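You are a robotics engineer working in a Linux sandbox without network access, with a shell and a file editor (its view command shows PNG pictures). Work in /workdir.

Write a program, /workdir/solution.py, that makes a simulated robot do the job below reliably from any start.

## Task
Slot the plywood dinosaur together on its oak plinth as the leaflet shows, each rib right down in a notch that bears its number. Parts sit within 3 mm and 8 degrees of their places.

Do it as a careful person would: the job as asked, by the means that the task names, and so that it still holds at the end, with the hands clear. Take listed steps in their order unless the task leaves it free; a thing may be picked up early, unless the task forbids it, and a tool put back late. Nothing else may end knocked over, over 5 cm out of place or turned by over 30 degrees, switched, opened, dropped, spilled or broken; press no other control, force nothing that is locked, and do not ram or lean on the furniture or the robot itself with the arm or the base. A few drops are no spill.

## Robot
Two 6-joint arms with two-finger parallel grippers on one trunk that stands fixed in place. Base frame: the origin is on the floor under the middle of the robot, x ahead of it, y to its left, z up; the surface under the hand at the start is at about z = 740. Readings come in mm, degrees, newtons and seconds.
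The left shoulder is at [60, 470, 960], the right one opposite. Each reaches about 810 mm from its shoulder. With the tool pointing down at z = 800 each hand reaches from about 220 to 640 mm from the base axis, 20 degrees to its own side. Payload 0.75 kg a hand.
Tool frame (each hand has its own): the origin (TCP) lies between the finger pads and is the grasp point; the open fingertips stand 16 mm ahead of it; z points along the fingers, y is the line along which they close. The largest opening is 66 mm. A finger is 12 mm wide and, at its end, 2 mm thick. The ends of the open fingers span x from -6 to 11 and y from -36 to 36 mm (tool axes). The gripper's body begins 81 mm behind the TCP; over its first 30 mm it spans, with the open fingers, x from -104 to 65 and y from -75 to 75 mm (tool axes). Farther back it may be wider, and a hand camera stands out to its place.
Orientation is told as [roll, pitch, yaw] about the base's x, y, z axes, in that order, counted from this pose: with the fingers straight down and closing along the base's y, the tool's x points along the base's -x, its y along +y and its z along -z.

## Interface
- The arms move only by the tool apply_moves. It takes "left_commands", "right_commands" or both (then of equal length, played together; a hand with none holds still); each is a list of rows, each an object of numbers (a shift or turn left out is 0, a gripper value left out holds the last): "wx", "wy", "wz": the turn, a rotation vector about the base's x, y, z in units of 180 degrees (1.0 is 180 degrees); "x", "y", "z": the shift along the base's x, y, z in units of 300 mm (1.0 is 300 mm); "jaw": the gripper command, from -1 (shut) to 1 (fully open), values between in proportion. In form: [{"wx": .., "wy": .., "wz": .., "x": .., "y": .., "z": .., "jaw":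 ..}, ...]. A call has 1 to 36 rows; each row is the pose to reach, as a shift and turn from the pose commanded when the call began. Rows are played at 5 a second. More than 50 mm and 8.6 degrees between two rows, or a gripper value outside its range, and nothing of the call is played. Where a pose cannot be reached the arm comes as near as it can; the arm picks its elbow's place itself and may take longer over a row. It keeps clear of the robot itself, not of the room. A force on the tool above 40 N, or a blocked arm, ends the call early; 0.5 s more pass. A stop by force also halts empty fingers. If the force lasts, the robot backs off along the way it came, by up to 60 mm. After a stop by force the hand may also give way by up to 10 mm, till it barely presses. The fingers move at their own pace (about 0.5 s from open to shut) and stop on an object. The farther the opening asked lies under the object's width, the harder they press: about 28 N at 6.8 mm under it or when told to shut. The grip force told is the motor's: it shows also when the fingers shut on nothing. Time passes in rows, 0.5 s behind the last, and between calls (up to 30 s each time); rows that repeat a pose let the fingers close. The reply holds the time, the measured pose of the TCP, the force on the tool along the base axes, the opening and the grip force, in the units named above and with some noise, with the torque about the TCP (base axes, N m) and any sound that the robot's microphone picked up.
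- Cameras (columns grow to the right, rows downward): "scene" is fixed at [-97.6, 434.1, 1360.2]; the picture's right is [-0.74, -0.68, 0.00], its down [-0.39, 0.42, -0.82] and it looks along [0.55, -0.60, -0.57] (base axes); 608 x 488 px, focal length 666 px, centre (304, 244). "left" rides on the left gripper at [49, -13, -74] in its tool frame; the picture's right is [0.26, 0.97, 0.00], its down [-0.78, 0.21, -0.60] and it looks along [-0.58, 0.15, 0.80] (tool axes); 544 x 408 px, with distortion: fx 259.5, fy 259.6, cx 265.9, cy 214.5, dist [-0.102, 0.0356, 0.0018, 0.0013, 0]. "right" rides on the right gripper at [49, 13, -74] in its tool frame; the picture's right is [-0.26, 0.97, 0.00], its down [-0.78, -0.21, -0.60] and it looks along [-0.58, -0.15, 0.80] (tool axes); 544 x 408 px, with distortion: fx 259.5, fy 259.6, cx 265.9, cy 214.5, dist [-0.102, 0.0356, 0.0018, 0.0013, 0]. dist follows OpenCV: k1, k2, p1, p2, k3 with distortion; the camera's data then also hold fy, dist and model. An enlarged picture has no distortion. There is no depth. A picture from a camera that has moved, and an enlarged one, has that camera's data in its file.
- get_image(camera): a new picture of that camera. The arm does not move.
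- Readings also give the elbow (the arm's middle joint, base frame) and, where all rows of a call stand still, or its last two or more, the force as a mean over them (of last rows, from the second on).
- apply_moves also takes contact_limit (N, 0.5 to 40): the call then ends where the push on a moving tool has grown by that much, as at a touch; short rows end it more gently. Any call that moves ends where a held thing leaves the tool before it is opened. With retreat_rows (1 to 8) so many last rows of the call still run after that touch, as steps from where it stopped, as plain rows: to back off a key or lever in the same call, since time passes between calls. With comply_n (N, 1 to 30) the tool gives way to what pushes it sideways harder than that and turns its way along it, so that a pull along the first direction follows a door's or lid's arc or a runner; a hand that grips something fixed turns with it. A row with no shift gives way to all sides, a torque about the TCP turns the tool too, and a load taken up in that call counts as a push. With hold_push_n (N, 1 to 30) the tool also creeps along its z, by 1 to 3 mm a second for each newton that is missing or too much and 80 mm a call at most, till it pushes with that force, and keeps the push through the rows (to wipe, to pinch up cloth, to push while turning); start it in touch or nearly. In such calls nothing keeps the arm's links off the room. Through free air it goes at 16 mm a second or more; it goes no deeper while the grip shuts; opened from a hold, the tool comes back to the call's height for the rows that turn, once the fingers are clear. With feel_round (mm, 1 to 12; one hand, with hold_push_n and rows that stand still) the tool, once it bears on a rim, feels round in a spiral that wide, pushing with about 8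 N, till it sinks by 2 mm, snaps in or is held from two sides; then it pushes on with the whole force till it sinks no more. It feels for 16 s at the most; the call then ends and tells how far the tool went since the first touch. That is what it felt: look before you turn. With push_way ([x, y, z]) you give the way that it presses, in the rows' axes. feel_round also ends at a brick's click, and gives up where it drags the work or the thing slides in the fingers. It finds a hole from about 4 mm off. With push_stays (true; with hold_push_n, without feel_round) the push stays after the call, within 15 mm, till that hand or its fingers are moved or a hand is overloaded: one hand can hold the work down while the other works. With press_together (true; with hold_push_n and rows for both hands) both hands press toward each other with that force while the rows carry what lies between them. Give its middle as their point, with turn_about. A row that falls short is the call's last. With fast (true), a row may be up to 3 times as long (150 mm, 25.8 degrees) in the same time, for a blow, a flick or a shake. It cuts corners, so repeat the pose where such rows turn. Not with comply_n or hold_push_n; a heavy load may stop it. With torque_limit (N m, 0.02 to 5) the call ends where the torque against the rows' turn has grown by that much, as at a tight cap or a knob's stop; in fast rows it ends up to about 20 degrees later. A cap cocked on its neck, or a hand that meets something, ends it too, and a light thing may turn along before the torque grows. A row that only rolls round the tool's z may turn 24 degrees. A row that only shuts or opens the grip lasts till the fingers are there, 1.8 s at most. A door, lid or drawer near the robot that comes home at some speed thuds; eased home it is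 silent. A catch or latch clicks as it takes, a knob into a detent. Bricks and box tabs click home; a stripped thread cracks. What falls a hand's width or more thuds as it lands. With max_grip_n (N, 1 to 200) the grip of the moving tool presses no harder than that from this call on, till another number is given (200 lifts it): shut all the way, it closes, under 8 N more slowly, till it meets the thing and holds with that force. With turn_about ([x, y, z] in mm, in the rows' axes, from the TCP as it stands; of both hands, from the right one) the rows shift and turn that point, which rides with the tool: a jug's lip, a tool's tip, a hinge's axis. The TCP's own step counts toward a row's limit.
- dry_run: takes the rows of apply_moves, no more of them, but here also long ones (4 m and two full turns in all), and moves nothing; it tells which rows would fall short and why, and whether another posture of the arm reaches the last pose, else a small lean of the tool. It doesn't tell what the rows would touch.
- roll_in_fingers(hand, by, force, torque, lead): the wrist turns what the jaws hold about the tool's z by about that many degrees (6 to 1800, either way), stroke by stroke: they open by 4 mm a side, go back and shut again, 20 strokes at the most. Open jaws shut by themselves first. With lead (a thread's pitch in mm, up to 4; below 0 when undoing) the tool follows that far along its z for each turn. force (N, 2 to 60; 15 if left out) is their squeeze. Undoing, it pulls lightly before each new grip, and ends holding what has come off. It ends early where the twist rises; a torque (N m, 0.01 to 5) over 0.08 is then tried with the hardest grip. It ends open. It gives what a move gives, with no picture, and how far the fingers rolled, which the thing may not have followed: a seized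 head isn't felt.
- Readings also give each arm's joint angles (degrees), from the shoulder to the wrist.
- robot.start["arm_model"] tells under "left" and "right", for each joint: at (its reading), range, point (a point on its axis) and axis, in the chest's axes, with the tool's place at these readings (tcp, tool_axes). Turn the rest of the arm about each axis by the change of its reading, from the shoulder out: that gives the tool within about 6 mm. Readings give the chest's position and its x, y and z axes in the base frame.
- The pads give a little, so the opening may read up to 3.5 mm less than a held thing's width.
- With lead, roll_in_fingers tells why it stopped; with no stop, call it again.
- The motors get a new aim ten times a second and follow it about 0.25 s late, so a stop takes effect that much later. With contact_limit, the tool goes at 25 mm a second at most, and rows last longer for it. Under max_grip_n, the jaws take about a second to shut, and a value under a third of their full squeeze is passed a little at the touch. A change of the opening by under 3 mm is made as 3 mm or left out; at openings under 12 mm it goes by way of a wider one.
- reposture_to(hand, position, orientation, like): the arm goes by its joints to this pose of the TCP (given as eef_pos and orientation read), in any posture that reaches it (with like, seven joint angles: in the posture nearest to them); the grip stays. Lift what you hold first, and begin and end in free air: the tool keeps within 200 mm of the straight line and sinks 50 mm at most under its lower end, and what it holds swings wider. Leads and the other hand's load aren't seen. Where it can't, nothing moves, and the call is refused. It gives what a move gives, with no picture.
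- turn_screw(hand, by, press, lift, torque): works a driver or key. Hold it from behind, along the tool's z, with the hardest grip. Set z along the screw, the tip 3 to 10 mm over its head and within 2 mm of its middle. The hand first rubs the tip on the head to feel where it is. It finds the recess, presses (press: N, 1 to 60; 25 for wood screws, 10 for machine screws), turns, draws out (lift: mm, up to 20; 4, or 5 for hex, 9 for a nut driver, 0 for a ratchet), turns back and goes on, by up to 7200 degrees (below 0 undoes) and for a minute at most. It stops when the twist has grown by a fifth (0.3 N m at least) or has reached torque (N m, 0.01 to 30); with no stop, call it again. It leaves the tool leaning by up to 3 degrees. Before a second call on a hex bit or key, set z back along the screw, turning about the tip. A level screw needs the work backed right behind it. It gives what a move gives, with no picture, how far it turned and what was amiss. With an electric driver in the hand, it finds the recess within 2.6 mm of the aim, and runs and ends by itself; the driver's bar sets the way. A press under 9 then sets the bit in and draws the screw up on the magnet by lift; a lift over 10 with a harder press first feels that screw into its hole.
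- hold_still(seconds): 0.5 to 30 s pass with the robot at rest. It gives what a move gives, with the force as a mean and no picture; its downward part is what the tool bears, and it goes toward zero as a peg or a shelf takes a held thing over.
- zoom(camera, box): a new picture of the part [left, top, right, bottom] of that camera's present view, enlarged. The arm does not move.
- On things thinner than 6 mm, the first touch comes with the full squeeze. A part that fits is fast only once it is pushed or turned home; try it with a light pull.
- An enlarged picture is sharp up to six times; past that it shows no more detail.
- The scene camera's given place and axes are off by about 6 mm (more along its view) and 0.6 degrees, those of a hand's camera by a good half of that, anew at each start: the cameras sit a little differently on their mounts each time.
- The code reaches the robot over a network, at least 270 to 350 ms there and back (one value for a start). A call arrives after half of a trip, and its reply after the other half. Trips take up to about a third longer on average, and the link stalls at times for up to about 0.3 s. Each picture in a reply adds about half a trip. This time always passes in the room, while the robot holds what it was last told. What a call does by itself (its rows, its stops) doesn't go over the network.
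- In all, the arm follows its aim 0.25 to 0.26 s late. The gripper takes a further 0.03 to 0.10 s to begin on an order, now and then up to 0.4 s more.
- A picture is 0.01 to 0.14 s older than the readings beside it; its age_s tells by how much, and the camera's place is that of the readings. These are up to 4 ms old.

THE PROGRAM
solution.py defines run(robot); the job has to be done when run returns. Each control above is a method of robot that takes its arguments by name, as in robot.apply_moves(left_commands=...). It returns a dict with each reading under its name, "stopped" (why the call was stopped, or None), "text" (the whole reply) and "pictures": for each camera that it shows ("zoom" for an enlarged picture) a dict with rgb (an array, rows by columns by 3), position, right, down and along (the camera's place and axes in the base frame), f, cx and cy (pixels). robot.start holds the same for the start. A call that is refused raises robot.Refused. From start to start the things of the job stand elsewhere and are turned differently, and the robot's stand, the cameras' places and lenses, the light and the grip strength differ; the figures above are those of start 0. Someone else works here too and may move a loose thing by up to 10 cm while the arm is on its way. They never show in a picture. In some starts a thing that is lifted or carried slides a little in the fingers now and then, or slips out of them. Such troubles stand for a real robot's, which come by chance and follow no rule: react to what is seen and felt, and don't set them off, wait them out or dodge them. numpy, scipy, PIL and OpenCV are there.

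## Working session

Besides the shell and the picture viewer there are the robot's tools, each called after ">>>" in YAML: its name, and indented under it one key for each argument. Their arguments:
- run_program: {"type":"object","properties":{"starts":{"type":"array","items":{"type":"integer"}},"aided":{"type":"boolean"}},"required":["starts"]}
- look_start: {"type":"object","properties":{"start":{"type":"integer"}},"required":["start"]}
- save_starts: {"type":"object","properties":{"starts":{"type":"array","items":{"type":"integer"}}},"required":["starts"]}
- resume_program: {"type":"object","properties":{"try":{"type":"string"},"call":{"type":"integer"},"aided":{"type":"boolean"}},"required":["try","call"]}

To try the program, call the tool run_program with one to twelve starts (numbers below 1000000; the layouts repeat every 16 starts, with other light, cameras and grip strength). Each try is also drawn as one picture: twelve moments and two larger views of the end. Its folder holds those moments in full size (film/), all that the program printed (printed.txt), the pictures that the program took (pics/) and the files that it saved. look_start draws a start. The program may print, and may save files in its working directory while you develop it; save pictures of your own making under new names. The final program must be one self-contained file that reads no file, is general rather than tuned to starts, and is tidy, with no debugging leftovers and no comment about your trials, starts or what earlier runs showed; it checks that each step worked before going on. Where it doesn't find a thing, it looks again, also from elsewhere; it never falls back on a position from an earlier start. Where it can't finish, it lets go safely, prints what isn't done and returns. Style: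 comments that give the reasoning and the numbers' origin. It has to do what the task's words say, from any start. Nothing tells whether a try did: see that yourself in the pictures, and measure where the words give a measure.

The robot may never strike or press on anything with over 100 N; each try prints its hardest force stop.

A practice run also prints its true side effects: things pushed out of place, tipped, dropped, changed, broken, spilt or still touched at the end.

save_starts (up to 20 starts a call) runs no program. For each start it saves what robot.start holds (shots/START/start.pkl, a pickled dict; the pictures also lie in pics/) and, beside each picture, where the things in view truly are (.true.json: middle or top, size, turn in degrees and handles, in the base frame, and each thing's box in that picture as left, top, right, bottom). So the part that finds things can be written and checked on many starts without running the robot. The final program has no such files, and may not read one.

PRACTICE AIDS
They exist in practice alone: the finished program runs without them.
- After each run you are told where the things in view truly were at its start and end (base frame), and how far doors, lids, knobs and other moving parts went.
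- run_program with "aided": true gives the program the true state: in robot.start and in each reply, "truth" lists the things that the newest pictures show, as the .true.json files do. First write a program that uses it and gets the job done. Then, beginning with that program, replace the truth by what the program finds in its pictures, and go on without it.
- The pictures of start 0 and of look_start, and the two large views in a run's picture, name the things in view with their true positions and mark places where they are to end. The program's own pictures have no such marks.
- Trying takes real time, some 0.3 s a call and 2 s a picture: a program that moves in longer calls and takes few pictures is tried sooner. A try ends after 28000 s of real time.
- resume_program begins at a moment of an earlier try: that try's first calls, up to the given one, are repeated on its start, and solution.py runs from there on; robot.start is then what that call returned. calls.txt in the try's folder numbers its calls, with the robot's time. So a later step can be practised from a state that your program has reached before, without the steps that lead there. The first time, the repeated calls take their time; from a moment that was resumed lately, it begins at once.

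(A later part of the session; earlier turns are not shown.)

>>> run_program:
  starts: [118,120,121,124,125,126,127,112,113,114,115,117]
  aided: true

```text
start 118: the program ran to its end; ended at 1613 s after 757 calls; force stops 0; side effects: none; picture: runs/038_start118/film.png
truly, at the start (base frame, mm): oak plinth middle [371.0, -173.0, 751.0], turned 101.0 degrees; leg frame middle [535.0, 155.0, 796.0], turned 0.0 degrees; leg frame middle [535.0, -495.0, 796.0], turned 0.0 degrees; dinosaur backbone middle [515.0, -179.0, 785.0], turned -90.0 degrees; size one rib middle [325.0, 155.0, 778.0], turned 0.0 degrees; size two rib middle [295.0, -495.0, 783.0], turned 0.0 degrees; size three rib middle [415.0, 155.0, 787.0], turned 0.0 degrees; size four rib middle [385.0, -495.0, 792.0], turned 0.0 degrees; size five rib middle [385.0, 155.0, 796.0], turned 0.0 degrees; size six rib middle [505.0, -495.0, 801.0], turned 0.0 degrees; size seven rib middle [475.0, 155.0, 805.0], turned 0.0 degrees; size seven rib middle [445.0, -495.0, 805.0], turned 0.0 degrees; size six rib middle [505.0, 155.0, 801.0], turned 0.0 degrees; size five rib middle [475.0, -495.0, 796.0], turned 0.0 degrees; size four rib middle [445.0, 155.0, 792.0], turned 0.0 degrees; size three rib middle [415.0, -495.0, 787.0], turned 0.0 degrees
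truly, at the end (base frame, mm): oak plinth middle [371.0, -173.0, 751.0], turned 101.0 degrees; leg frame middle [357.0, -108.0, 800.0], turned 101.0 degrees; leg frame middle [383.0, -238.0, 800.0], turned -79.0 degrees; dinosaur backbone middle [372.0, -182.0, 843.0], turned -79.0 degrees; size one rib middle [342.0, -33.0, 840.0], turned 101.0 degrees; size two rib middle [394.0, -292.0, 844.0], turned -77.0 degrees; size three rib middle [350.0, -76.0, 849.0], turned -78.0 degrees; size four rib middle [385.0, -248.0, 856.0], turned -78.0 degrees; size five rib middle [359.0, -119.0, 862.0], turned -78.0 degrees; size six rib middle [377.0, -205.0, 867.0], turned -78.0 degrees; size seven rib middle [368.0, -162.0, 869.0], turned -78.0 degrees; size seven rib middle [372.0, -184.0, 869.0], turned -78.0 degrees; size six rib middle [364.0, -141.0, 867.0], turned -78.0 degrees; size five rib middle [381.0, -227.0, 862.0], turned -78.0 degrees; size four rib middle [355.0, -98.0, 856.0], turned -79.0 degrees; size three rib middle [390.0, -270.0, 849.0], turned -78.0 degrees
done at 757 real 2003

start 120: the program ran to its end; ended at 1376 s after 614 calls; force stops 0; side effects: none; picture: runs/038_start120/film.png
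truly, at the start (base frame, mm): oak plinth middle [429.0, -284.0, 751.0], turned -71.0 degrees; leg frame middle [635.0, 55.0, 796.0], turned 0.0 degrees; leg frame middle [635.0, -595.0, 796.0], turned 0.0 degrees; dinosaur backbone middle [615.0, -279.0, 785.0], turned -90.0 degrees; size one rib middle [425.0, 55.0, 778.0], turned 0.0 degrees; size two rib middle [395.0, -595.0, 783.0], turned 0.0 degrees; size three rib middle [515.0, 55.0, 787.0], turned 0.0 degrees; size four rib middle [485.0, -595.0, 792.0], turned 0.0 degrees; size five rib middle [485.0, 55.0, 796.0], turned 0.0 degrees; size six rib middle [605.0, -595.0, 801.0], turned 0.0 degrees; size seven rib middle [575.0, 55.0, 805.0], turned 0.0 degrees; size seven rib middle [545.0, -595.0, 805.0], turned 0.0 degrees; size six rib middle [605.0, 55.0, 801.0], turned 0.0 degrees; size five rib middle [575.0, -595.0, 796.0], turned 0.0 degrees; size four rib middle [545.0, 55.0, 792.0], turned 0.0 degrees; size three rib middle [515.0, -595.0, 787.0], turned 0.0 degrees
truly, at the end (base frame, mm): oak plinth middle [429.0, -284.0, 751.0], turned -71.0 degrees; leg frame middle [409.0, -224.0, 800.0], turned -71.0 degrees; leg frame middle [451.0, -349.0, 800.0], turned 109.0 degrees; dinosaur backbone middle [433.0, -298.0, 848.0], turned -70.0 degrees; size one rib middle [380.0, -156.0, 859.0], turned -70.0 degrees; size two rib middle [395.0, -595.0, 783.0], turned 0.0 degrees; size three rib middle [396.0, -198.0, 864.0], turned -70.0 degrees; size four rib middle [485.0, -595.0, 792.0], turned 0.0 degrees; size five rib middle [412.0, -240.0, 873.0], turned -70.0 degrees; size six rib middle [605.0, -595.0, 801.0], turned 0.0 degrees; size seven rib middle [575.0, 55.0, 805.0], turned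 0.0 degrees; size seven rib middle [427.0, -281.0, 876.0], turned 110.0 degrees; size six rib middle [420.0, -261.0, 876.0], turned -70.0 degrees; size five rib middle [575.0, -595.0, 796.0], turned 0.0 degrees; size four rib middle [404.0, -219.0, 869.0], turned -70.0 degrees; size three rib middle [515.0, -595.0, 787.0], turned 0.0 degrees
TROUBLE seat 10: Trouble('the rib 1 does not show in its seat') at 614 real 1612

start 121: the program ran to its end; ended at 1430 s after 671 calls; force stops 0; side effects: none; picture: runs/038_start121/film.png
truly, at the start (base frame, mm): oak plinth middle [464.0, -330.0, 751.0], turned 76.0 degrees; leg frame middle [635.0, 55.0, 796.0], turned 0.0 degrees; leg frame middle [635.0, -595.0, 796.0], turned 0.0 degrees; dinosaur backbone middle [615.0, -279.0, 785.0], turned -90.0 degrees; size one rib middle [425.0, 55.0, 778.0], turned 0.0 degrees; size two rib middle [395.0, -595.0, 783.0], turned 0.0 degrees; size three rib middle [515.0, 55.0, 787.0], turned 0.0 degrees; size four rib middle [485.0, -595.0, 792.0], turned 0.0 degrees; size five rib middle [485.0, 55.0, 796.0], turned 0.0 degrees; size six rib middle [605.0, -595.0, 801.0], turned 0.0 degrees; size seven rib middle [575.0, 55.0, 805.0], turned 0.0 degrees; size seven rib middle [545.0, -595.0, 805.0], turned 0.0 degrees; size six rib middle [605.0, 55.0, 801.0], turned 0.0 degrees; size five rib middle [575.0, -595.0, 796.0], turned 0.0 degrees; size four rib middle [545.0, 55.0, 792.0], turned 0.0 degrees; size three rib middle [515.0, -595.0, 787.0], turned 0.0 degrees
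truly, at the end (base frame, mm): oak plinth middle [464.0, -330.0, 751.0], turned 76.0 degrees; leg frame middle [480.0, -266.0, 800.0], turned 76.0 degrees; leg frame middle [448.0, -394.0, 800.0], turned 76.0 degrees; dinosaur backbone middle [461.0, -340.0, 843.0], turned -104.0 degrees; size one rib middle [498.0, -191.0, 840.0], turned -104.0 degrees; size two rib middle [434.0, -448.0, 844.0], turned -104.0 degrees; size three rib middle [488.0, -234.0, 849.0], turned -104.0 degrees; size four rib middle [445.0, -405.0, 856.0], turned -104.0 degrees; size five rib middle [450.0, -384.0, 862.0], turned -104.0 degrees; size six rib middle [472.0, -298.0, 867.0], turned 76.0 degrees; size seven rib middle [461.0, -341.0, 869.0], turned -104.0 degrees; size seven rib middle [466.0, -320.0, 869.0], turned -105.0 degrees; size six rib middle [456.0, -363.0, 867.0], turned -104.0 degrees; size five rib middle [477.0, -277.0, 862.0], turned -104.0 degrees; size four rib middle [483.0, -256.0, 856.0], turned -104.0 degrees; size three rib middle [439.0, -426.0, 849.0], turned -104.0 degrees
done at 671 real 1813

start 124: the program ran to its end; ended at 1521 s after 702 calls; force stops 0; side effects: none; picture: runs/038_start124/film.png
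truly, at the start (base frame, mm): oak plinth middle [380.0, -114.0, 751.0], turned -70.0 degrees; leg frame middle [535.0, 155.0, 796.0], turned 0.0 degrees; leg frame middle [535.0, -495.0, 796.0], turned 0.0 degrees; dinosaur backbone middle [515.0, -179.0, 785.0], turned -90.0 degrees; size one rib middle [325.0, 155.0, 778.0], turned 0.0 degrees; size two rib middle [295.0, -495.0, 783.0], turned 0.0 degrees; size three rib middle [415.0, 155.0, 787.0], turned 0.0 degrees; size four rib middle [385.0, -495.0, 792.0], turned 0.0 degrees; size five rib middle [385.0, 155.0, 796.0], turned 0.0 degrees; size six rib middle [505.0, -495.0, 801.0], turned 0.0 degrees; size seven rib middle [475.0, 155.0, 805.0], turned 0.0 degrees; size seven rib middle [445.0, -495.0, 805.0], turned 0.0 degrees; size six rib middle [505.0, 155.0, 801.0], turned 0.0 degrees; size five rib middle [475.0, -495.0, 796.0], turned 0.0 degrees; size four rib middle [445.0, 155.0, 792.0], turned 0.0 degrees; size three rib middle [415.0, -495.0, 787.0], turned 0.0 degrees
truly, at the end (base frame, mm): oak plinth middle [380.0, -114.0, 751.0], turned -70.0 degrees; leg frame middle [358.0, -52.0, 800.0], turned 110.0 degrees; leg frame middle [403.0, -176.0, 800.0], turned -70.0 degrees; dinosaur backbone middle [384.0, -123.0, 843.0], turned -70.0 degrees; size one rib middle [331.0, 20.0, 840.0], turned -69.0 degrees; size two rib middle [423.0, -227.0, 844.0], turned -69.0 degrees; size three rib middle [346.0, -21.0, 849.0], turned -70.0 degrees; size four rib middle [407.0, -186.0, 856.0], turned -69.0 degrees; size five rib middle [361.0, -62.0, 862.0], turned -69.0 degrees; size six rib middle [392.0, -145.0, 867.0], turned -70.0 degrees; size seven rib middle [377.0, -104.0, 869.0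], turned -69.0 degrees; size seven rib middle [384.0, -124.0, 869.0], turned -70.0 degrees; size six rib middle [369.0, -83.0, 867.0], turned -69.0 degrees; size five rib middle [400.0, -165.0, 862.0], turned -70.0 degrees; size four rib middle [354.0, -41.0, 856.0], turned -70.0 degrees; size three rib middle [415.0, -206.0, 849.0], turned 111.0 degrees
done at 702 real 1887

start 125: the program ran to its end; ended at 1491 s after 690 calls; force stops 0; side effects: none; picture: runs/038_start125/film.png
truly, at the start (base frame, mm): oak plinth middle [428.0, -310.0, 751.0], turned -99.0 degrees; leg frame middle [635.0, 55.0, 796.0], turned 0.0 degrees; leg frame middle [635.0, -595.0, 796.0], turned 0.0 degrees; dinosaur backbone middle [615.0, -279.0, 785.0], turned -90.0 degrees; size one rib middle [425.0, 55.0, 778.0], turned 0.0 degrees; size two rib middle [395.0, -595.0, 783.0], turned 0.0 degrees; size three rib middle [515.0, 55.0, 787.0], turned 0.0 degrees; size four rib middle [485.0, -595.0, 792.0], turned 0.0 degrees; size five rib middle [485.0, 55.0, 796.0], turned 0.0 degrees; size six rib middle [605.0, -595.0, 801.0], turned 0.0 degrees; size seven rib middle [575.0, 55.0, 805.0], turned 0.0 degrees; size seven rib middle [545.0, -595.0, 805.0], turned 0.0 degrees; size six rib middle [605.0, 55.0, 801.0], turned 0.0 degrees; size five rib middle [575.0, -595.0, 796.0], turned 0.0 degrees; size four rib middle [545.0, 55.0, 792.0], turned 0.0 degrees; size three rib middle [515.0, -595.0, 787.0], turned 0.0 degrees
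truly, at the end (base frame, mm): oak plinth middle [427.0, -309.0, 751.0], turned -99.0 degrees; leg frame middle [437.0, -244.0, 800.0], turned 81.0 degrees; leg frame middle [417.0, -375.0, 800.0], turned 81.0 degrees; dinosaur backbone middle [426.0, -319.0, 843.0], turned -99.0 degrees; size one rib middle [450.0, -168.0, 840.0], turned -99.0 degrees; size two rib middle [408.0, -429.0, 844.0], turned -99.0 degrees; size three rib middle [442.0, -212.0, 849.0], turned -99.0 degrees; size four rib middle [415.0, -385.0, 856.0], turned -99.0 degrees; size five rib middle [436.0, -255.0, 862.0], turned -98.0 degrees; size six rib middle [432.0, -277.0, 867.0], turned 81.0 degrees; size seven rib middle [425.0, -320.0, 869.0], turned -99.0 degrees; size seven rib middle [429.0, -298.0, 869.0], turned -98.0 degrees; size six rib middle [422.0, -342.0, 867.0], turned -99.0 degrees; size five rib middle [418.0, -364.0, 862.0], turned -99.0 degrees; size four rib middle [439.0, -233.0, 856.0], turned -99.0 degrees; size three rib middle [412.0, -407.0, 849.0], turned -99.0 degrees
done at 690 real 1887

start 126: the program ran to its end; ended at 1529 s after 695 calls; force stops 0; side effects: none; picture: runs/038_start126/film.png
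truly, at the start (base frame, mm): oak plinth middle [380.0, -139.0, 751.0], turned -77.0 degrees; leg frame middle [535.0, 155.0, 796.0], turned 0.0 degrees; leg frame middle [535.0, -495.0, 796.0], turned 0.0 degrees; dinosaur backbone middle [515.0, -179.0, 785.0], turned -90.0 degrees; size one rib middle [325.0, 155.0, 778.0], turned 0.0 degrees; size two rib middle [295.0, -495.0, 783.0], turned 0.0 degrees; size three rib middle [415.0, 155.0, 787.0], turned 0.0 degrees; size four rib middle [385.0, -495.0, 792.0], turned 0.0 degrees; size five rib middle [385.0, 155.0, 796.0], turned 0.0 degrees; size six rib middle [505.0, -495.0, 801.0], turned 0.0 degrees; size seven rib middle [475.0, 155.0, 805.0], turned 0.0 degrees; size seven rib middle [445.0, -495.0, 805.0], turned 0.0 degrees; size six rib middle [505.0, 155.0, 801.0], turned 0.0 degrees; size five rib middle [475.0, -495.0, 796.0], turned 0.0 degrees; size four rib middle [445.0, 155.0, 792.0], turned 0.0 degrees; size three rib middle [415.0, -495.0, 787.0], turned 0.0 degrees
truly, at the end (base frame, mm): oak plinth middle [380.0, -139.0, 751.0], turned -77.0 degrees; leg frame middle [365.0, -75.0, 800.0], turned 103.0 degrees; leg frame middle [395.0, -204.0, 800.0], turned -77.0 degrees; dinosaur backbone middle [382.0, -149.0, 843.0], turned -77.0 degrees; size one rib middle [347.0, 0.0, 840.0], turned 103.0 degrees; size two rib middle [408.0, -257.0, 844.0], turned -77.0 degrees; size three rib middle [358.0, -43.0, 849.0], turned -77.0 degrees; size four rib middle [398.0, -215.0, 856.0], turned -77.0 degrees; size five rib middle [368.0, -86.0, 862.0], turned -77.0 degrees; size six rib middle [388.0, -172.0, 867.0], turned -77.0 degrees; size seven rib middle [378.0, -129.0, 869.0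], turned -77.0 degrees; size seven rib middle [383.0, -150.0, 869.0], turned -77.0 degrees; size six rib middle [373.0, -107.0, 867.0], turned -77.0 degrees; size five rib middle [393.0, -193.0, 862.0], turned -77.0 degrees; size four rib middle [363.0, -64.0, 856.0], turned -77.0 degrees; size three rib middle [403.0, -236.0, 849.0], turned 102.0 degrees
done at 695 real 1943

start 127: the program ran to its end; ended at 974 s after 435 calls; force stops 0; side effects: none; picture: runs/038_start127/film.png
truly, at the start (base frame, mm): oak plinth middle [366.0, -133.0, 751.0], turned -78.0 degrees; leg frame middle [585.0, 105.0, 796.0], turned 0.0 degrees; leg frame middle [585.0, -545.0, 796.0], turned 0.0 degrees; dinosaur backbone middle [565.0, -229.0, 785.0], turned -90.0 degrees; size one rib middle [375.0, 105.0, 778.0], turned 0.0 degrees; size two rib middle [345.0, -545.0, 783.0], turned 0.0 degrees; size three rib middle [465.0, 105.0, 787.0], turned 0.0 degrees; size four rib middle [435.0, -545.0, 792.0], turned 0.0 degrees; size five rib middle [435.0, 105.0, 796.0], turned 0.0 degrees; size six rib middle [555.0, -545.0, 801.0], turned 0.0 degrees; size seven rib middle [525.0, 105.0, 805.0], turned 0.0 degrees; size seven rib middle [495.0, -545.0, 805.0], turned 0.0 degrees; size six rib middle [555.0, 105.0, 801.0], turned 0.0 degrees; size five rib middle [525.0, -545.0, 796.0], turned 0.0 degrees; size four rib middle [495.0, 105.0, 792.0], turned 0.0 degrees; size three rib middle [465.0, -545.0, 787.0], turned 0.0 degrees
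truly, at the end (base frame, mm): oak plinth middle [366.0, -132.0, 751.0], turned -78.0 degrees; leg frame middle [353.0, -68.0, 800.0], turned 102.0 degrees; leg frame middle [380.0, -197.0, 800.0], turned -78.0 degrees; dinosaur backbone middle [369.0, -142.0, 843.0], turned -79.0 degrees; size one rib middle [338.0, 8.0, 840.0], turned -79.0 degrees; size two rib middle [345.0, -545.0, 783.0], turned 0.0 degrees; size three rib middle [347.0, -35.0, 849.0], turned 102.0 degrees; size four rib middle [435.0, -545.0, 792.0], turned 0.0 degrees; size five rib middle [356.0, -79.0, 862.0], turned -78.0 degrees; size six rib middle [555.0, -545.0, 801.0], turned 0.0 degrees; size seven rib middle [521.0, 105.0, 805.0], turned 0.0 degrees; size seven rib middle [495.0, -545.0, 805.0], turned 0.0 degrees; size six rib middle [545.0, 97.0, 788.0], turned 1.0 degrees; size five rib middle [525.0, -545.0, 796.0], turned 0.0 degrees; size four rib middle [351.0, -57.0, 856.0], turned -79.0 degrees; size three rib middle [465.0, -545.0, 787.0], turned 0.0 degrees
TROUBLE seat 8: Dropped('the left hand has lost the rib 6') at 435 real 1263

start 112: the program ran to its end; ended at 1664 s after 752 calls; force stops 0; side effects: none; picture: runs/038_start112/film.png
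truly, at the start (base frame, mm): oak plinth middle [410.0, -139.0, 751.0], turned 90.0 degrees; leg frame middle [535.0, 155.0, 796.0], turned 0.0 degrees; leg frame middle [535.0, -495.0, 796.0], turned 0.0 degrees; dinosaur backbone middle [515.0, -179.0, 785.0], turned -90.0 degrees; size one rib middle [325.0, 155.0, 778.0], turned 0.0 degrees; size two rib middle [295.0, -495.0, 783.0], turned 0.0 degrees; size three rib middle [415.0, 155.0, 787.0], turned 0.0 degrees; size four rib middle [385.0, -495.0, 792.0], turned 0.0 degrees; size five rib middle [385.0, 155.0, 796.0], turned 0.0 degrees; size six rib middle [505.0, -495.0, 801.0], turned 0.0 degrees; size seven rib middle [475.0, 155.0, 805.0], turned 0.0 degrees; size seven rib middle [445.0, -495.0, 805.0], turned 0.0 degrees; size six rib middle [505.0, 155.0, 801.0], turned 0.0 degrees; size five rib middle [475.0, -495.0, 796.0], turned 0.0 degrees; size four rib middle [445.0, 155.0, 792.0], turned 0.0 degrees; size three rib middle [415.0, -495.0, 787.0], turned 0.0 degrees
truly, at the end (base frame, mm): oak plinth middle [411.0, -139.0, 751.0], turned 90.0 degrees; leg frame middle [410.0, -74.0, 800.0], turned 90.0 degrees; leg frame middle [411.0, -206.0, 800.0], turned -90.0 degrees; dinosaur backbone middle [411.0, -149.0, 843.0], turned -90.0 degrees; size one rib middle [410.0, 3.0, 840.0], turned -90.0 degrees; size two rib middle [411.0, -261.0, 844.0], turned -89.0 degrees; size three rib middle [410.0, -41.0, 849.0], turned 90.0 degrees; size four rib middle [411.0, -217.0, 856.0], turned -89.0 degrees; size five rib middle [410.0, -85.0, 862.0], turned -89.0 degrees; size six rib middle [411.0, -173.0, 867.0], turned -90.0 degrees; size seven rib middle [411.0, -129.0, 869.0], turned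 -90.0 degrees; size seven rib middle [411.0, -151.0, 869.0], turned -90.0 degrees; size six rib middle [411.0, -107.0, 867.0], turned -90.0 degrees; size five rib middle [411.0, -195.0, 862.0], turned -90.0 degrees; size four rib middle [411.0, -63.0, 856.0], turned -90.0 degrees; size three rib middle [411.0, -239.0, 849.0], turned -89.0 degrees
done at 752 real 2063

start 113: the program ran to its end; ended at 62 s after 29 calls; force stops 0; side effects: none; picture: runs/038_start113/film.png
truly, at the start (base frame, mm): oak plinth middle [404.0, -183.0, 751.0], turned -88.0 degrees; leg frame middle [535.0, 105.0, 796.0], turned 0.0 degrees; leg frame middle [535.0, -545.0, 796.0], turned 0.0 degrees; dinosaur backbone middle [515.0, -229.0, 785.0], turned -90.0 degrees; size one rib middle [325.0, 105.0, 778.0], turned 0.0 degrees; size two rib middle [295.0, -545.0, 783.0], turned 0.0 degrees; size three rib middle [415.0, 105.0, 787.0], turned 0.0 degrees; size four rib middle [385.0, -545.0, 792.0], turned 0.0 degrees; size five rib middle [385.0, 105.0, 796.0], turned 0.0 degrees; size six rib middle [505.0, -545.0, 801.0], turned 0.0 degrees; size seven rib middle [475.0, 105.0, 805.0], turned 0.0 degrees; size seven rib middle [445.0, -545.0, 805.0], turned 0.0 degrees; size six rib middle [505.0, 105.0, 801.0], turned 0.0 degrees; size five rib middle [475.0, -545.0, 796.0], turned 0.0 degrees; size four rib middle [445.0, 105.0, 792.0], turned 0.0 degrees; size three rib middle [415.0, -545.0, 787.0], turned 0.0 degrees
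truly, at the end (base frame, mm): oak plinth middle [404.0, -183.0, 751.0], turned -88.0 degrees; leg frame middle [535.0, 105.0, 796.0], turned 0.0 degrees; leg frame middle [535.0, -545.0, 796.0], turned 0.0 degrees; dinosaur backbone middle [515.0, -229.0, 785.0], turned -90.0 degrees; size one rib middle [325.0, 105.0, 778.0], turned 0.0 degrees; size two rib middle [295.0, -545.0, 783.0], turned 0.0 degrees; size three rib middle [415.0, 105.0, 787.0], turned 0.0 degrees; size four rib middle [385.0, -545.0, 792.0], turned 0.0 degrees; size five rib middle [385.0, 105.0, 796.0], turned 0.0 degrees; size six rib middle [505.0, -545.0, 801.0], turned 0.0 degrees; size seven rib middle [475.0, 105.0, 805.0], turned 0.0 degrees; size seven rib middle [445.0, -545.0, 805.0], turned 0.0 degrees; size six rib middle [505.0, 105.0, 801.0], turned 0.0 degrees; size five rib middle [475.0, -545.0, 796.0], turned 0.0 degrees; size four rib middle [445.0, 105.0, 792.0], turned 0.0 degrees; size three rib middle [415.0, -545.0, 787.0], turned 0.0 degrees
TROUBLE seat -1: Trouble("the backbone's stand is not to be found") at 29 real 66

start 114: the program ran to its end; ended at 1381 s after 666 calls; force stops 0; side effects: none; picture: runs/038_start114/film.png
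truly, at the start (base frame, mm): oak plinth middle [381.0, -328.0, 751.0], turned 108.0 degrees; leg frame middle [585.0, 5.0, 796.0], turned 0.0 degrees; leg frame middle [585.0, -645.0, 796.0], turned 0.0 degrees; dinosaur backbone middle [565.0, -329.0, 785.0], turned -90.0 degrees; size one rib middle [375.0, 5.0, 778.0], turned 0.0 degrees; size two rib middle [345.0, -645.0, 783.0], turned 0.0 degrees; size three rib middle [465.0, 5.0, 787.0], turned 0.0 degrees; size four rib middle [435.0, -645.0, 792.0], turned 0.0 degrees; size five rib middle [435.0, 5.0, 796.0], turned 0.0 degrees; size seven rib middle [525.0, 5.0, 805.0], turned 0.0 degrees; size seven rib middle [495.0, -645.0, 805.0], turned 0.0 degrees; size six rib middle [555.0, 5.0, 801.0], turned 0.0 degrees; size five rib middle [525.0, -645.0, 796.0], turned 0.0 degrees; size four rib middle [495.0, 5.0, 792.0], turned 0.0 degrees; size three rib middle [465.0, -645.0, 787.0], turned 0.0 degrees; size two rib middle [405.0, 5.0, 783.0], turned 0.0 degrees
truly, at the end (base frame, mm): oak plinth middle [381.0, -328.0, 751.0], turned 108.0 degrees; leg frame middle [361.0, -265.0, 800.0], turned 108.0 degrees; leg frame middle [401.0, -391.0, 800.0], turned -72.0 degrees; dinosaur backbone middle [384.0, -337.0, 843.0], turned -72.0 degrees; size one rib middle [337.0, -192.0, 840.0], turned -72.0 degrees; size two rib middle [419.0, -443.0, 844.0], turned -72.0 degrees; size three rib middle [351.0, -234.0, 849.0], turned -72.0 degrees; size four rib middle [405.0, -401.0, 856.0], turned -72.0 degrees; size five rib middle [364.0, -275.0, 862.0], turned -72.0 degrees; size six rib middle [391.0, -359.0, 867.0], turned -72.0 degrees; size seven rib middle [385.0, -338.0, 869.0], turned -72.0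 degrees; size seven rib middle [378.0, -317.0, 869.0], turned -72.0 degrees; size six rib middle [371.0, -296.0, 867.0], turned -72.0 degrees; size five rib middle [398.0, -380.0, 862.0], turned -71.0 degrees; size four rib middle [357.0, -254.0, 856.0], turned -72.0 degrees; size three rib middle [412.0, -422.0, 849.0], turned -72.0 degrees
done at 666 real 1762

start 115: the program ran to its end; ended at 1483 s after 660 calls; force stops 0; side effects: none; picture: runs/038_start115/film.png
truly, at the start (base frame, mm): oak plinth middle [353.0, -146.0, 751.0], turned 71.0 degrees; leg frame middle [535.0, 155.0, 796.0], turned 0.0 degrees; leg frame middle [535.0, -495.0, 796.0], turned 0.0 degrees; dinosaur backbone middle [515.0, -179.0, 785.0], turned -90.0 degrees; size one rib middle [325.0, 155.0, 778.0], turned 0.0 degrees; size two rib middle [295.0, -495.0, 783.0], turned 0.0 degrees; size three rib middle [415.0, 155.0, 787.0], turned 0.0 degrees; size four rib middle [385.0, -495.0, 792.0], turned 0.0 degrees; size five rib middle [385.0, 155.0, 796.0], turned 0.0 degrees; size six rib middle [505.0, -495.0, 801.0], turned 0.0 degrees; size seven rib middle [475.0, 155.0, 805.0], turned 0.0 degrees; size seven rib middle [445.0, -495.0, 805.0], turned 0.0 degrees; size six rib middle [505.0, 155.0, 801.0], turned 0.0 degrees; size five rib middle [475.0, -495.0, 796.0], turned 0.0 degrees; size four rib middle [445.0, 155.0, 792.0], turned 0.0 degrees; size three rib middle [415.0, -495.0, 787.0], turned 0.0 degrees
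truly, at the end (base frame, mm): oak plinth middle [353.0, -146.0, 751.0], turned 71.0 degrees; leg frame middle [374.0, -84.0, 800.0], turned 71.0 degrees; leg frame middle [332.0, -209.0, 800.0], turned -109.0 degrees; dinosaur backbone middle [350.0, -155.0, 843.0], turned -109.0 degrees; size one rib middle [399.0, -11.0, 840.0], turned -109.0 degrees; size two rib middle [314.0, -261.0, 844.0], turned 72.0 degrees; size three rib middle [385.0, -53.0, 849.0], turned -108.0 degrees; size four rib middle [329.0, -220.0, 856.0], turned 72.0 degrees; size five rib middle [371.0, -95.0, 862.0], turned -109.0 degrees; size six rib middle [343.0, -178.0, 867.0], turned 72.0 degrees; size seven rib middle [357.0, -136.0, 869.0], turned -109.0 degrees; size seven rib middle [350.0, -157.0, 869.0], turned 72.0 degrees; size six rib middle [364.0, -115.0, 867.0], turned -109.0 degrees; size five rib middle [336.0, -199.0, 862.0], turned 71.0 degrees; size four rib middle [378.0, -74.0, 856.0], turned 72.0 degrees; size three rib middle [322.0, -240.0, 849.0], turned 71.0 degrees
done at 660 real 1850

start 117: the program ran to its end; ended at 1740 s after 800 calls; force stops 3, the hardest at 40 N; side effects: none; picture: runs/038_start117/film.png
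truly, at the start (base frame, mm): oak plinth middle [378.0, -140.0, 751.0], turned -109.0 degrees; leg frame middle [535.0, 205.0, 796.0], turned 0.0 degrees; leg frame middle [535.0, -445.0, 796.0], turned 0.0 degrees; dinosaur backbone middle [515.0, -129.0, 785.0], turned -90.0 degrees; size one rib middle [325.0, 205.0, 778.0], turned 0.0 degrees; size two rib middle [295.0, -445.0, 783.0], turned 0.0 degrees; size three rib middle [415.0, 205.0, 787.0], turned 0.0 degrees; size four rib middle [385.0, -445.0, 792.0], turned 0.0 degrees; size five rib middle [385.0, 205.0, 796.0], turned 0.0 degrees; size six rib middle [505.0, -445.0, 801.0], turned 0.0 degrees; size seven rib middle [475.0, 205.0, 805.0], turned 0.0 degrees; size seven rib middle [445.0, -445.0, 805.0], turned 0.0 degrees; size six rib middle [505.0, 205.0, 801.0], turned 0.0 degrees; size five rib middle [475.0, -445.0, 796.0], turned 0.0 degrees; size four rib middle [445.0, 205.0, 792.0], turned 0.0 degrees; size three rib middle [415.0, -445.0, 787.0], turned 0.0 degrees
truly, at the end (base frame, mm): oak plinth middle [378.0, -140.0, 751.0], turned -109.0 degrees; leg frame middle [399.0, -77.0, 800.0], turned 71.0 degrees; leg frame middle [356.0, -202.0, 800.0], turned 71.0 degrees; dinosaur backbone middle [375.0, -149.0, 843.0], turned -109.0 degrees; size one rib middle [423.0, -4.0, 840.0], turned -109.0 degrees; size two rib middle [339.0, -255.0, 844.0], turned -109.0 degrees; size three rib middle [409.0, -46.0, 849.0], turned -110.0 degrees; size four rib middle [353.0, -213.0, 856.0], turned -109.0 degrees; size five rib middle [395.0, -88.0, 862.0], turned 71.0 degrees; size six rib middle [367.0, -171.0, 867.0], turned -109.0 degrees; size seven rib middle [374.0, -151.0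, 869.0], turned -109.0 degrees; size seven rib middle [381.0, -130.0, 869.0], turned -109.0 degrees; size six rib middle [388.0, -109.0, 867.0], turned -109.0 degrees; size five rib middle [360.0, -192.0, 862.0], turned -108.0 degrees; size four rib middle [402.0, -67.0, 856.0], turned 70.0 degrees; size three rib middle [346.0, -234.0, 849.0], turned -109.0 degrees
done at 800 real 2168
```

```bash
cd /workdir; for s in 118 120 121 124 125 126 127 112 113 114 115 117; do echo "== $s"; grep -n -B1 '!!' runs/038_start$s/log.txt | grep -v '^--' | cut -c1-220; done; echo; cat runs/038_start113/log.txt | cut -c1-200 | tail -40
```

```text
== 118
66-backbone: the plinth is not where it was
67:   !! trouble at 135
== 120
14-leg frame: the leg frame sticks where it stands
15:   !! trouble at 58
19-leg frame: the leg frame sticks where it stands
20:   !! trouble at 73
24-leg frame: the leg frame sticks where it stands
25:   !! trouble at 88
29-leg frame: the leg frame sticks where it stands
30:   !! trouble at 102
34-leg frame: the leg frame sticks where it stands
35:   !! trouble at 118
41-leg frame: the leg frame is not where it was
42:   !! trouble at 138
65-leg frame: there is no way to pass the leg frame on
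66:   !! trouble at 183
96-backbone: the backbone sticks 6 mm over its seat
97:   !! trouble at 258
260-rib 1: the plinth is not where it was
261:   !! trouble at 565
265-rib 1: the plinth is not where it was
266:   !! trouble at 572
270-rib 1: the plinth is not where it was
271:   !! trouble at 578
275-rib 1: the plinth is not where it was
276:   !! trouble at 586
280-rib 1: the plinth is not where it was
281:   !! trouble at 592
285-rib 1: the plinth is not where it was
286:   !! trouble at 598
292-rib 1: the rib 1 does not show in its seat
293:   !! trouble at 604
298-rib 1: the rib 1 does not show in its seat
299:   !! trouble at 610
== 121
== 124
== 125
== 126
== 127
152-rib 5: the rib 5 sticks 5 mm over its seat
153:   !! trouble at 374
179- hand over 0
180:   !! stopped: stopped in row 6 (left hand): the held thing left the tool; the commanded pose is now the measured one
== 112
60-backbone: the plinth is not where it was
61:   !! trouble at 128
104-rib 2: the rib 2 has slid too far in the fingers
105:   !! trouble at 197
269-rib 3: the rib 3 sticks 4 mm over its seat
270:   !! trouble at 536
== 113
== 114
266-rib 5: the rib 5 has slid too far in the fingers
267:   !! trouble at 490
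== 115
== 117
12-  fit55@50 take S | leg frame d=[-0.6 -0.2 -0.1] [0.1 0.  0.1] sup 0.96/114
13: 3.5 1.7 9.5 8.0 8.1 7.5 7.4 8.2 7.1 7.3   !! stopped: stopped in row 7 (left hand): the force on the tool passed its limit at 40 N (the readings are from after the stop); the commanded pose is now the measured one
14-leg frame: the left arm was stopped: stopped in row 7 (left hand): the force on the tool passed its limit at 40 N (the readings are from after the stop); the commanded pose is now the measured one
15:   !! trouble at 61
149-rib 5: the rib 5 has slid too far in the fingers
150:   !! trouble at 307
179-rib 6: the fingers do not get round the rib 6
180:   !! trouble at 370
321-  fit199@623 take S | rib 7 d=[-0.4  0.1  0.1] [-0.8 -0.   0.1] sup 0.79/107
322: 3.3 0.9   !! stopped: stopped in row 6 (left hand): the force on the tool passed its limit at 40 N (the readings are from after the stop); the commanded pose is now the measured one
323-rib 7: the left arm was stopped: stopped in row 6 (left hand): the force on the tool passed its limit at 40 N (the readings are from after the stop); the commanded pose is now the measured one
324:   !! trouble at 626
326-  fit200@632 take S | rib 7 d=[-1.9  0.3 -0. ] [ 4.6 -0.1 -0.1] sup 0.94/155
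327: 1.8 1.9 1.2   !! stopped: stopped in row 6 (left hand): the force on the tool passed its limit at 40 N (the readings are from after the stop); the commanded pose is now the measured one
328-rib 7: the left arm was stopped: stopped in row 6 (left hand): the force on the tool passed its limit at 40 N (the readings are from after the stop); the commanded pose is now the measured one
329:   !! trouble at 636
340-rib 7: the rib 7 has slid too far in the fingers
341:   !! trouble at 669
352-rib 7: the rib 7 has slid too far in the fingers
353:   !! trouble at 677

  fit1@6 find_mount S |  d=[ 1.7  0.3 -3.8] [ 0.   0.1 -0.1] sup 1.00/154
  fit2@8 find S | left rack d=[-7.8 -2.1 -1.8] [ 0.7 -0.1  2.2] sup 0.71/321
  fit4@14 find_mount S |  d=[1.3 1.6 0. ] [-0.1  0.   0. ] sup 0.96/154
  fit5@16 find S | right rack d=[ 0.6 -1.   3.3] [-0.8  2.5 -1. ] sup 0.58/335
Traceback (most recent call last):
  File "solution.py", line 1752, in run
    b.prepare()
    ~~~~~~~~~^^
  File "solution.py", line 1231, in prepare
    self.survey()
    ~~~~~~~~~~~^^
  File "solution.py", line 1108, in survey
    self.stand = self.survey_fixture(right, [stand, self.backbone, *uprights], looks, 6, ways=(np.eye(4), FLIP))
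                 ~~~~~~~~~~~~~~~~~~~^^^^^^^^^^^^^^^^^^^^^^^^^^^^^^^^^^^^^^^^^^^^^^^^^^^^^^^^^^^^^^^^^^^^^^^^^^^^
  File "solution.py", line 1074, in survey_fixture
    view = self.find(arm, bodies, (STAINED, FACE, CUT), range(-90, 90, 5), looks, leeway(12, 4), **options)
  File "solution.py", line 1027, in find
    raise Trouble(f"the {root.name} is not to be found")
<run_path>.Trouble: the backbone's stand is not to be found
TROUBLE seat -1: Trouble("the backbone's stand is not to be found") at 29
```

View /workdir/runs/038_start127/film.png

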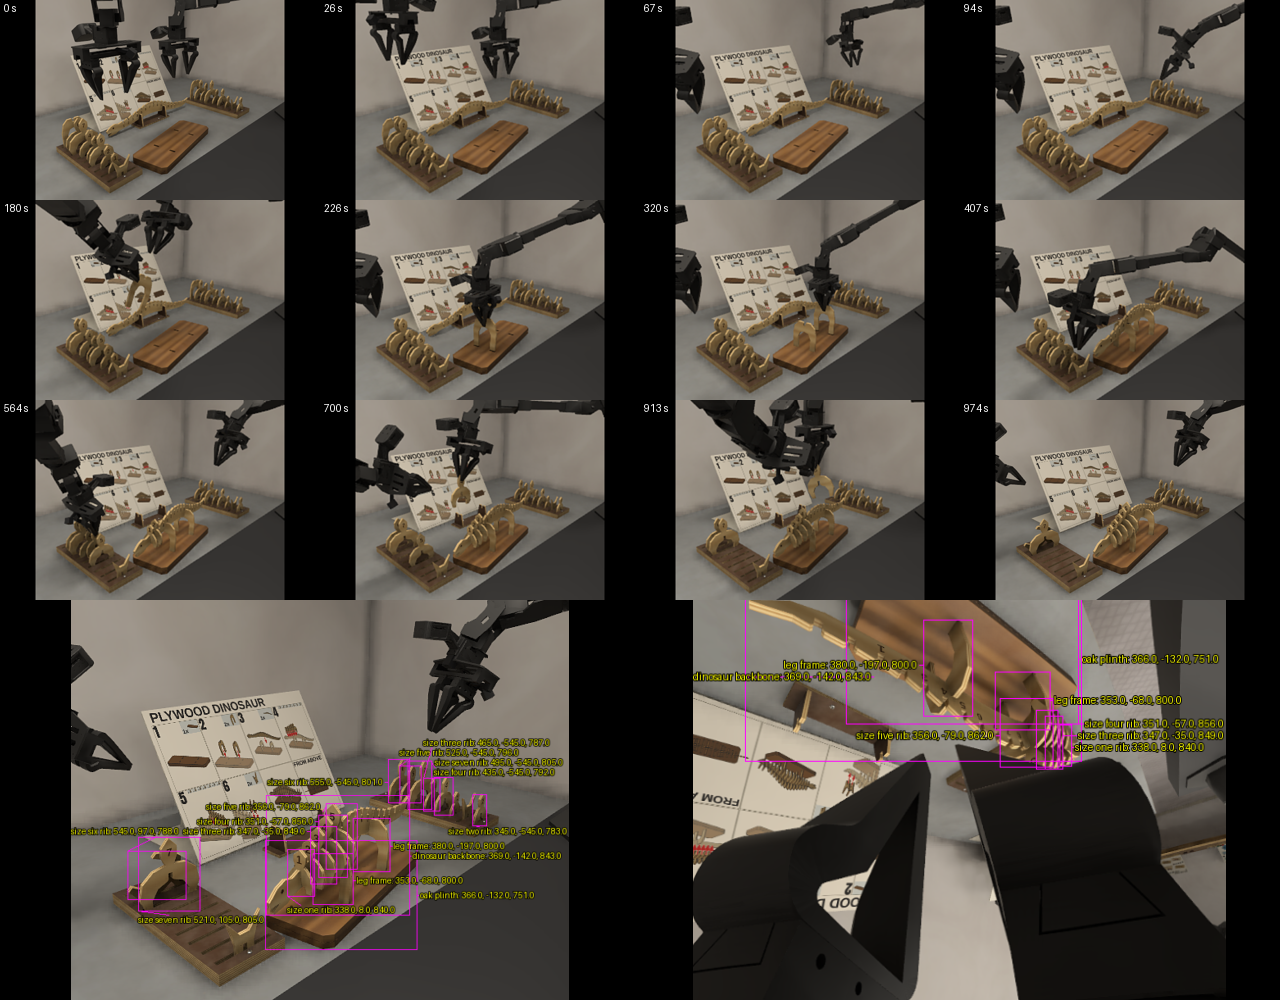

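```bash
cd /workdir; sed -n '172,182p' runs/038_start127/log.txt | cut -c1-220; cat dev/rl.py; python3 dev/rl.py 038_start127 422 436 left 2>&1 | cut -c1-220; tail -12 runs/038_start127/calls.txt | cut -c1-200; echo; sed -n '8,110p' runs/038_start120/log.txt | cut -c1-250
```

```text
  fit130@421 check_seat | rib 5 d=[ 0.2 -0.1  0.1] [ 0.  -0.1 -0.3] sup 0.86/87
  sits 0.2 mm 0.3 deg
saved 8 at 421 t 940.7
=== seat 8 rib 6
 pick left 11 [562. 103. 745.]
  fit131@423 take S | rib 6 d=[-0.3 -0.   0. ] [ 0.1 -0.   0.1] sup 0.91/113
 0.6 take miss [ 0.5 -0.8 -0.2] [ 0.1  0.2 -0. ]
 hand over 0
   !! stopped: stopped in row 6 (left hand): the held thing left the tool; the commanded pose is now the measured one
Traceback (most recent call last):
  File "solution.py", line 1756, in run
import pickle,sys,numpy as np
L=pickle.load(open(sys.argv[1]+'/replies.pkl','rb')); a,b=int(sys.argv[2]),int(sys.argv[3]); sides=sys.argv[4:] or ('left','right')
I=lambda v:' '.join('%d'%round(x) for x in v)
for n,k,r in L:
    if a<=n<=b and k!='zoom':
        print(n,*[ '%s [%s] [%s] F[%s] g%s j[%s]'%(s[0].upper(),I(r[s+'_eef_pos']),I(r[s+'_orientation']),I(r[s+'_force']),r[s+'_finger_gap'],I(np.delete(r[s+'_joint angles'],2))) for s in sides],(r.get('stopped') or '')[:60],sep='  ')
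Traceback (most recent call last):
  File "/workdir/dev/rl.py", line 2, in <module>
    L=pickle.load(open(sys.argv[1]+'/replies.pkl','rb')); a,b=int(sys.argv[2]),int(sys.argv[3]); sides=sys.argv[4:] or ('left','right')
                  ~~~~^^^^^^^^^^^^^^^^^^^^^^^^^^^^^^^^^
FileNotFoundError: [Errno 2] No such file or directory: '038_start127/replies.pkl'
424 952.0 s apply_moves
425 954.1 s apply_moves
426 956.5 s apply_moves
427 958.0 s apply_moves
428 960.1 s apply_moves
429 961.5 s apply_moves
430 965.9 s apply_moves
431 968.6 s apply_moves
432 971.7 s hold_still
433 972.0 s zoom
434 972.6 s zoom
435 973.2 s zoom

survey 48 calls 147.0 s; real 384.49858140945435 e1253476e2e143756e [ 430.7 -287.3  761.2] [  0.    0.  -71.7]
saved 0 at 48
=== seat 0 leg frame
 pick left 9 [640.  51. 745.]
  fit57@50 take S | leg frame d=[-0.1  0.4  0.2] [ 0.1 -0.   0. ] sup 0.95/97
 0.6 take miss [ 0.6 -0.5 -0.6] [-0.2  0.3  0.1]
leg frame: the leg frame sticks where it stands
   !! trouble at 58
 pick left 9 [639.  51. 745.]
  fit58@64 take S | leg frame d=[ 1.8 -2.5  0. ] [ 0.  -0.   0.2] sup 0.79/99
 2.3 0.9 take miss [-0.4  0.3 -0.8] [ 0.1 -0.5 -0.1]
leg frame: the leg frame sticks where it stands
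   !! trouble at 73
 pick left 9 [642.  53. 745.]
  fit59@79 take S | leg frame d=[1.  0.3 0.1] [-1.1 -0.  -0.3] sup 0.83/98
 2.2 1.1 take miss [ 0.4 -0.9 -0.4] [ 0.1 -0.1 -0.1]
leg frame: the leg frame sticks where it stands
   !! trouble at 88
 pick left 11 [641.  54. 746.]
  fit60@94 take S | leg frame d=[-1.5  0.1  0. ] [ 0.2 -0.1  1. ] sup 0.79/95
 0.7 take miss [ 0.3  0.1 -0.4] [ 0.1 -0.1 -0.1]
leg frame: the leg frame sticks where it stands
   !! trouble at 102
 pick left 11 [641.  52. 746.]
  fit61@108 take S | leg frame d=[ 3.3 -0.6  0.4] [-0.4  0.1 -0.8] sup 0.75/115
 1.8 1.6 1.2 take miss [-0.3 -0.1  0.9] [-0.1  0.1 -0.3]
leg frame: the leg frame sticks where it stands
   !! trouble at 118
 pick left 11 [642.  55. 746.]
  fit62@124 take S | leg frame d=[ 5.  -0.4  0.4] [-0.3  0.1 -1.6] sup 0.68/106
 2.5 2.2 0.8 take miss [-0.2  0.7 -0. ] [-0.1 -0.1 -0. ]
 hand over 1
  fit63@138 take S | leg frame d=[ 1.3  1.6 -1. ] [ 0.8  2.2 -0.8] sup 0.44/103
leg frame: the leg frame is not where it was
   !! trouble at 138
  fit64@143 inspect S | leg frame d=[35.5  0.3  2. ] [  0.3 -23.9   0.4] sup 0.79/193
  fit65@143 inspect | leg frame d=[-0.2 -1.2 -0.4] [-0.6 -0.6  0.8] |  d=[ 0.3 -0.1  0.5] [ 0.  0. -0.] sup 0.97/236 0.93/153
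 hand over 0
  fit66@147 take S | leg frame d=[-0.3 -0.1 -0.3] [ 0.   0.1 -0.1] sup 0.99/77
 0.4 take miss [ 0.2 -0.  -0. ] [ 0.3  0.5 -0.3]
  fit67@155 check_model | plinth d=[ 0.3  0.2 -0. ] [ 0.  -0.   0.1] sup 0.93/196
  weakest 0.94
  fit68@158 inspect S | leg frame d=[ 1.  -0.6 -0.5] [-0.1 -0.2 -0.1] sup 0.96/173
  fit69@158 inspect | leg frame d=[ 0.1  0.4 -0.9] [ 0.   0.1 -0.4] |  d=[ 0.9  0.1 -0.1] [-0.   0.   0.1] sup 0.98/254 0.85/156
  fit70@160 insert | leg frame d=[-0.2  0.2 -0. ] [ 0.1  0.1 -0. ] sup 0.90/78
  fit71@160 check_model | plinth d=[-0.2 -0.1 -0.1] [ 0.  -0.  -0.1] sup 0.88/187
  weakest 0.87
 2.5 0.6 1.0 0.8 0.7 0.7 0.5  [ 0.2  0.1 11.8]  [-0.1  0.2  7.8]  [-0.1  0.1  3.5]  [-0.1  0.2 -0.1] debt -0.1 [0.  0.1 0. ]
  fit72@175 check_model | plinth d=[ 0.1  0.  -0.2] [-0.  0. -0.] sup 0.97/235
  weakest 0.97
  fit73@175 check_seat | leg frame d=[-0.  -0.   0.1] [-0. -0. -0.] sup 0.97/100
  sits 0.2 mm 0.1 deg
saved 1 at 175 t 442.7
=== seat 1 leg frame
 pick right 3 [ 634. -600.  745.]
  fit74@177 take S | leg frame d=[-0.5 -0.7 -0. ] [ 0.  0. -0.] sup 0.94/103
 1.6 take miss [ 3.1 -1.4  3.5] [-0.1 -0.  -0.6]
leg frame: there is no way to pass the leg frame on
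   !! trouble at 183
  fit75@187 inspect S | leg frame d=[ 0.6 -0.6 -0.8] [-0.2  0.3  0.1] sup 1.00/202
  fit76@187 inspect | leg frame d=[-1.   0.3 -0. ] [-0.1  0.1 -0.1] |  d=[-0.  -0.6  0. ] [ 0.1 -0.   0. ] sup 1.00/283 0.91/184
  fit77@189 check_model | plinth d=[-0.1 -0.1  0.1] [ 0.  0. -0.] sup 0.74/305
  weakest 0.70
  fit78@192 inspect S | leg frame d=[-0.2  0.   0.4] [ 0.   0.1 -0. ] sup 1.00/100
  fit79@192 inspect | leg frame d=[ 0.3  0.  -0.2] [ 0.  -0.  -0.2] |  d=[ 0.1 -0.4  0.1] [-0.  0.  0.] sup 0.99/179 0.88/184
  fit80@194 insert | leg frame d=[ 0.  0. -0.] [ 0. -0. -0.] sup 0.93/106
  fit81@194 check_model | plinth d=[0.1 0.3 0.2] [-0. -0.  0.] sup 0.94/130
  weakest 0.93
 1.2 1.1 0.4  [-0.1 -0.7 10.4]  [-0.4 -0.7  6.8]  [-0.1 -0.9  2.4]  [-0.2 -1.   0.3] debt -0.3 [-0.1 -0.   0. ]
  fit82@205 check_model | plinth d=[-0.1  0.1 -0.2] [-0.  -0.  -0.1] sup 0.98/250
  weakest 0.96
  fit83@205 check_seat | leg frame d=[-0.1  0.  -0. ] [ 0.  0. -0.] sup 0.97/125
  sits 0.1 mm 0.2 deg
saved 2 at 205 t 503.0
=== seat 2 backbone
 pick right 3 [ 617. -274.  745.]
  fit84@207 take S | backbone d=[-0.5  0.4 -0.2] [-0.2 -0.4 -0.1] sup 0.86/190
 0.3 take miss [0.6 1.8 2.1] [-0.5  0.2 -0.1]
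  fit85@216 check_model | plinth d=[-0.  -0.3  0.3] [ 0.  -0.   0.1] sup 0.77/125
  weakest 0.80
  fit86@220 inspect S | backbone d=[-0.3  0.1  0.5] [0.  0.6 0.2] sup 0.90/385
  fit87@220 inspect | backbone d=[-0.7 -0.2 -0.8] [ 0.  -0.  -0.1] |  d=[ 0.9 -0.1 -0.3] [0. 0. 0.] sup 0.90/467 0.79/150
  fit88@222 insert | backbone d=[-0.  -0.4 -0.1] [-0.1  0.  -0.3] sup 0.47/70
  fit89@222 check_model | plinth d=[-0.1  0.1  0.3] [ 0.  -0.  -0.1] sup 0.72/180
  weakest 0.78
 1.1 1.3 0.4  [-0.4  0.2 21.7]  [-0.7  0.  17.5]  [-0.8 -0.1 14.3]  [-1.  -0.2  9.9]  [-1.1  0.1  7. ]  [-1.9  0.6  5.6]  [-2.5  1.7  5.8] debt 8.0 [ 0.1  0.4 -0.2]
 4.3 1.8 0.7  [-0.1  1.3 22. ]  [-0.4  0.4 18.6]  [-0.5  0.4 14.9]  [-0.8  0.3 10.8]  [-1.2  0.5  6.3]  [-2.   0.9  5.7]  [-2.6  1.2  5.7] debt 7.5 [ 0.5  0.4 -0. ]
 2.2 1.3 0.6  [ 0.4  0.3 22.2]  [ 0.5  0.4 19. ]  [-0.3 -0.7 15. ]  [-0.3 -0.3 11.2]  [-0.4 -0.4  6.9]  [-1.2  0.3  5.6]  [-2.3  1.2  5.6] debt 7.2 [ 0.5  0.4 -0. ]
backbone: the backbone sticks 6 mm over its seat
   !! trouble at 258
  fit90@262 inspect S | backbone d=[ 0.5  0.2 -5.9] [-0.1 -0.4  0.3] sup 0.77/366
  fit91@262 inspect | backbone d=[-0.2 -0.4 -0.8] [-0.5  0.  -0.1] |  d=[ 0.8 -0.1 -0.3] [0. 0. 0.] sup 0.79/427 0.73/148
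  fit92@262 inspect S | backbone d=[ 0.5  0.3 -5.9] [-0.  -0.4  0.3] sup 0.77/366
  fit93@262 inspect | backbone d=[-0.3 -0.5 -0.8] [-0.5  0.  -0.1] |  d=[ 0.8 -0.1 -0.3] [0. 0. 0.] sup 0.79/428 0.75/147
  fit94@262 inspect S | backbone d=[ 0.5  0.3 -5.9] [-0.  -0.5  0.3] sup 0.77/366
  fit95@262 inspect | backbone d=[-0.3 -0.5 -0.8] [-0.5  0.  -0.1] |  d=[ 0.8 -0.1 -0.3] [0. 0. 0.] sup 0.79/428 0.75/147
  fit96@265 check_model | plinth d=[ 0.5 -0.4  0.3] [ 0. -0.  0.] sup 0.86/167
  weakest 0.86
  fit97@269 inspect S | backbone d=[0.3 0.3 0.8] [0.1 0.1 0.2] sup 0.88/388
  fit98@269 inspect | backbone d=[-0.  -0.  -0.8] [ 0.1 -0.1 -0.1] |  d=[ 0.5 -0.3 -0.2] [0. 0. 0.] sup 0.89/475 0.77/166
  fit99@271 insert | backbone d=[-0.2  0.  -0. ] [ 0.  -0.1 -0.1] sup 0.74/73
  fit100@271 check_model | plinth d=[-0.2  0.5 -0.2] [ 0. -0. -0.] sup 0.72/186
  weakest 0.78
```

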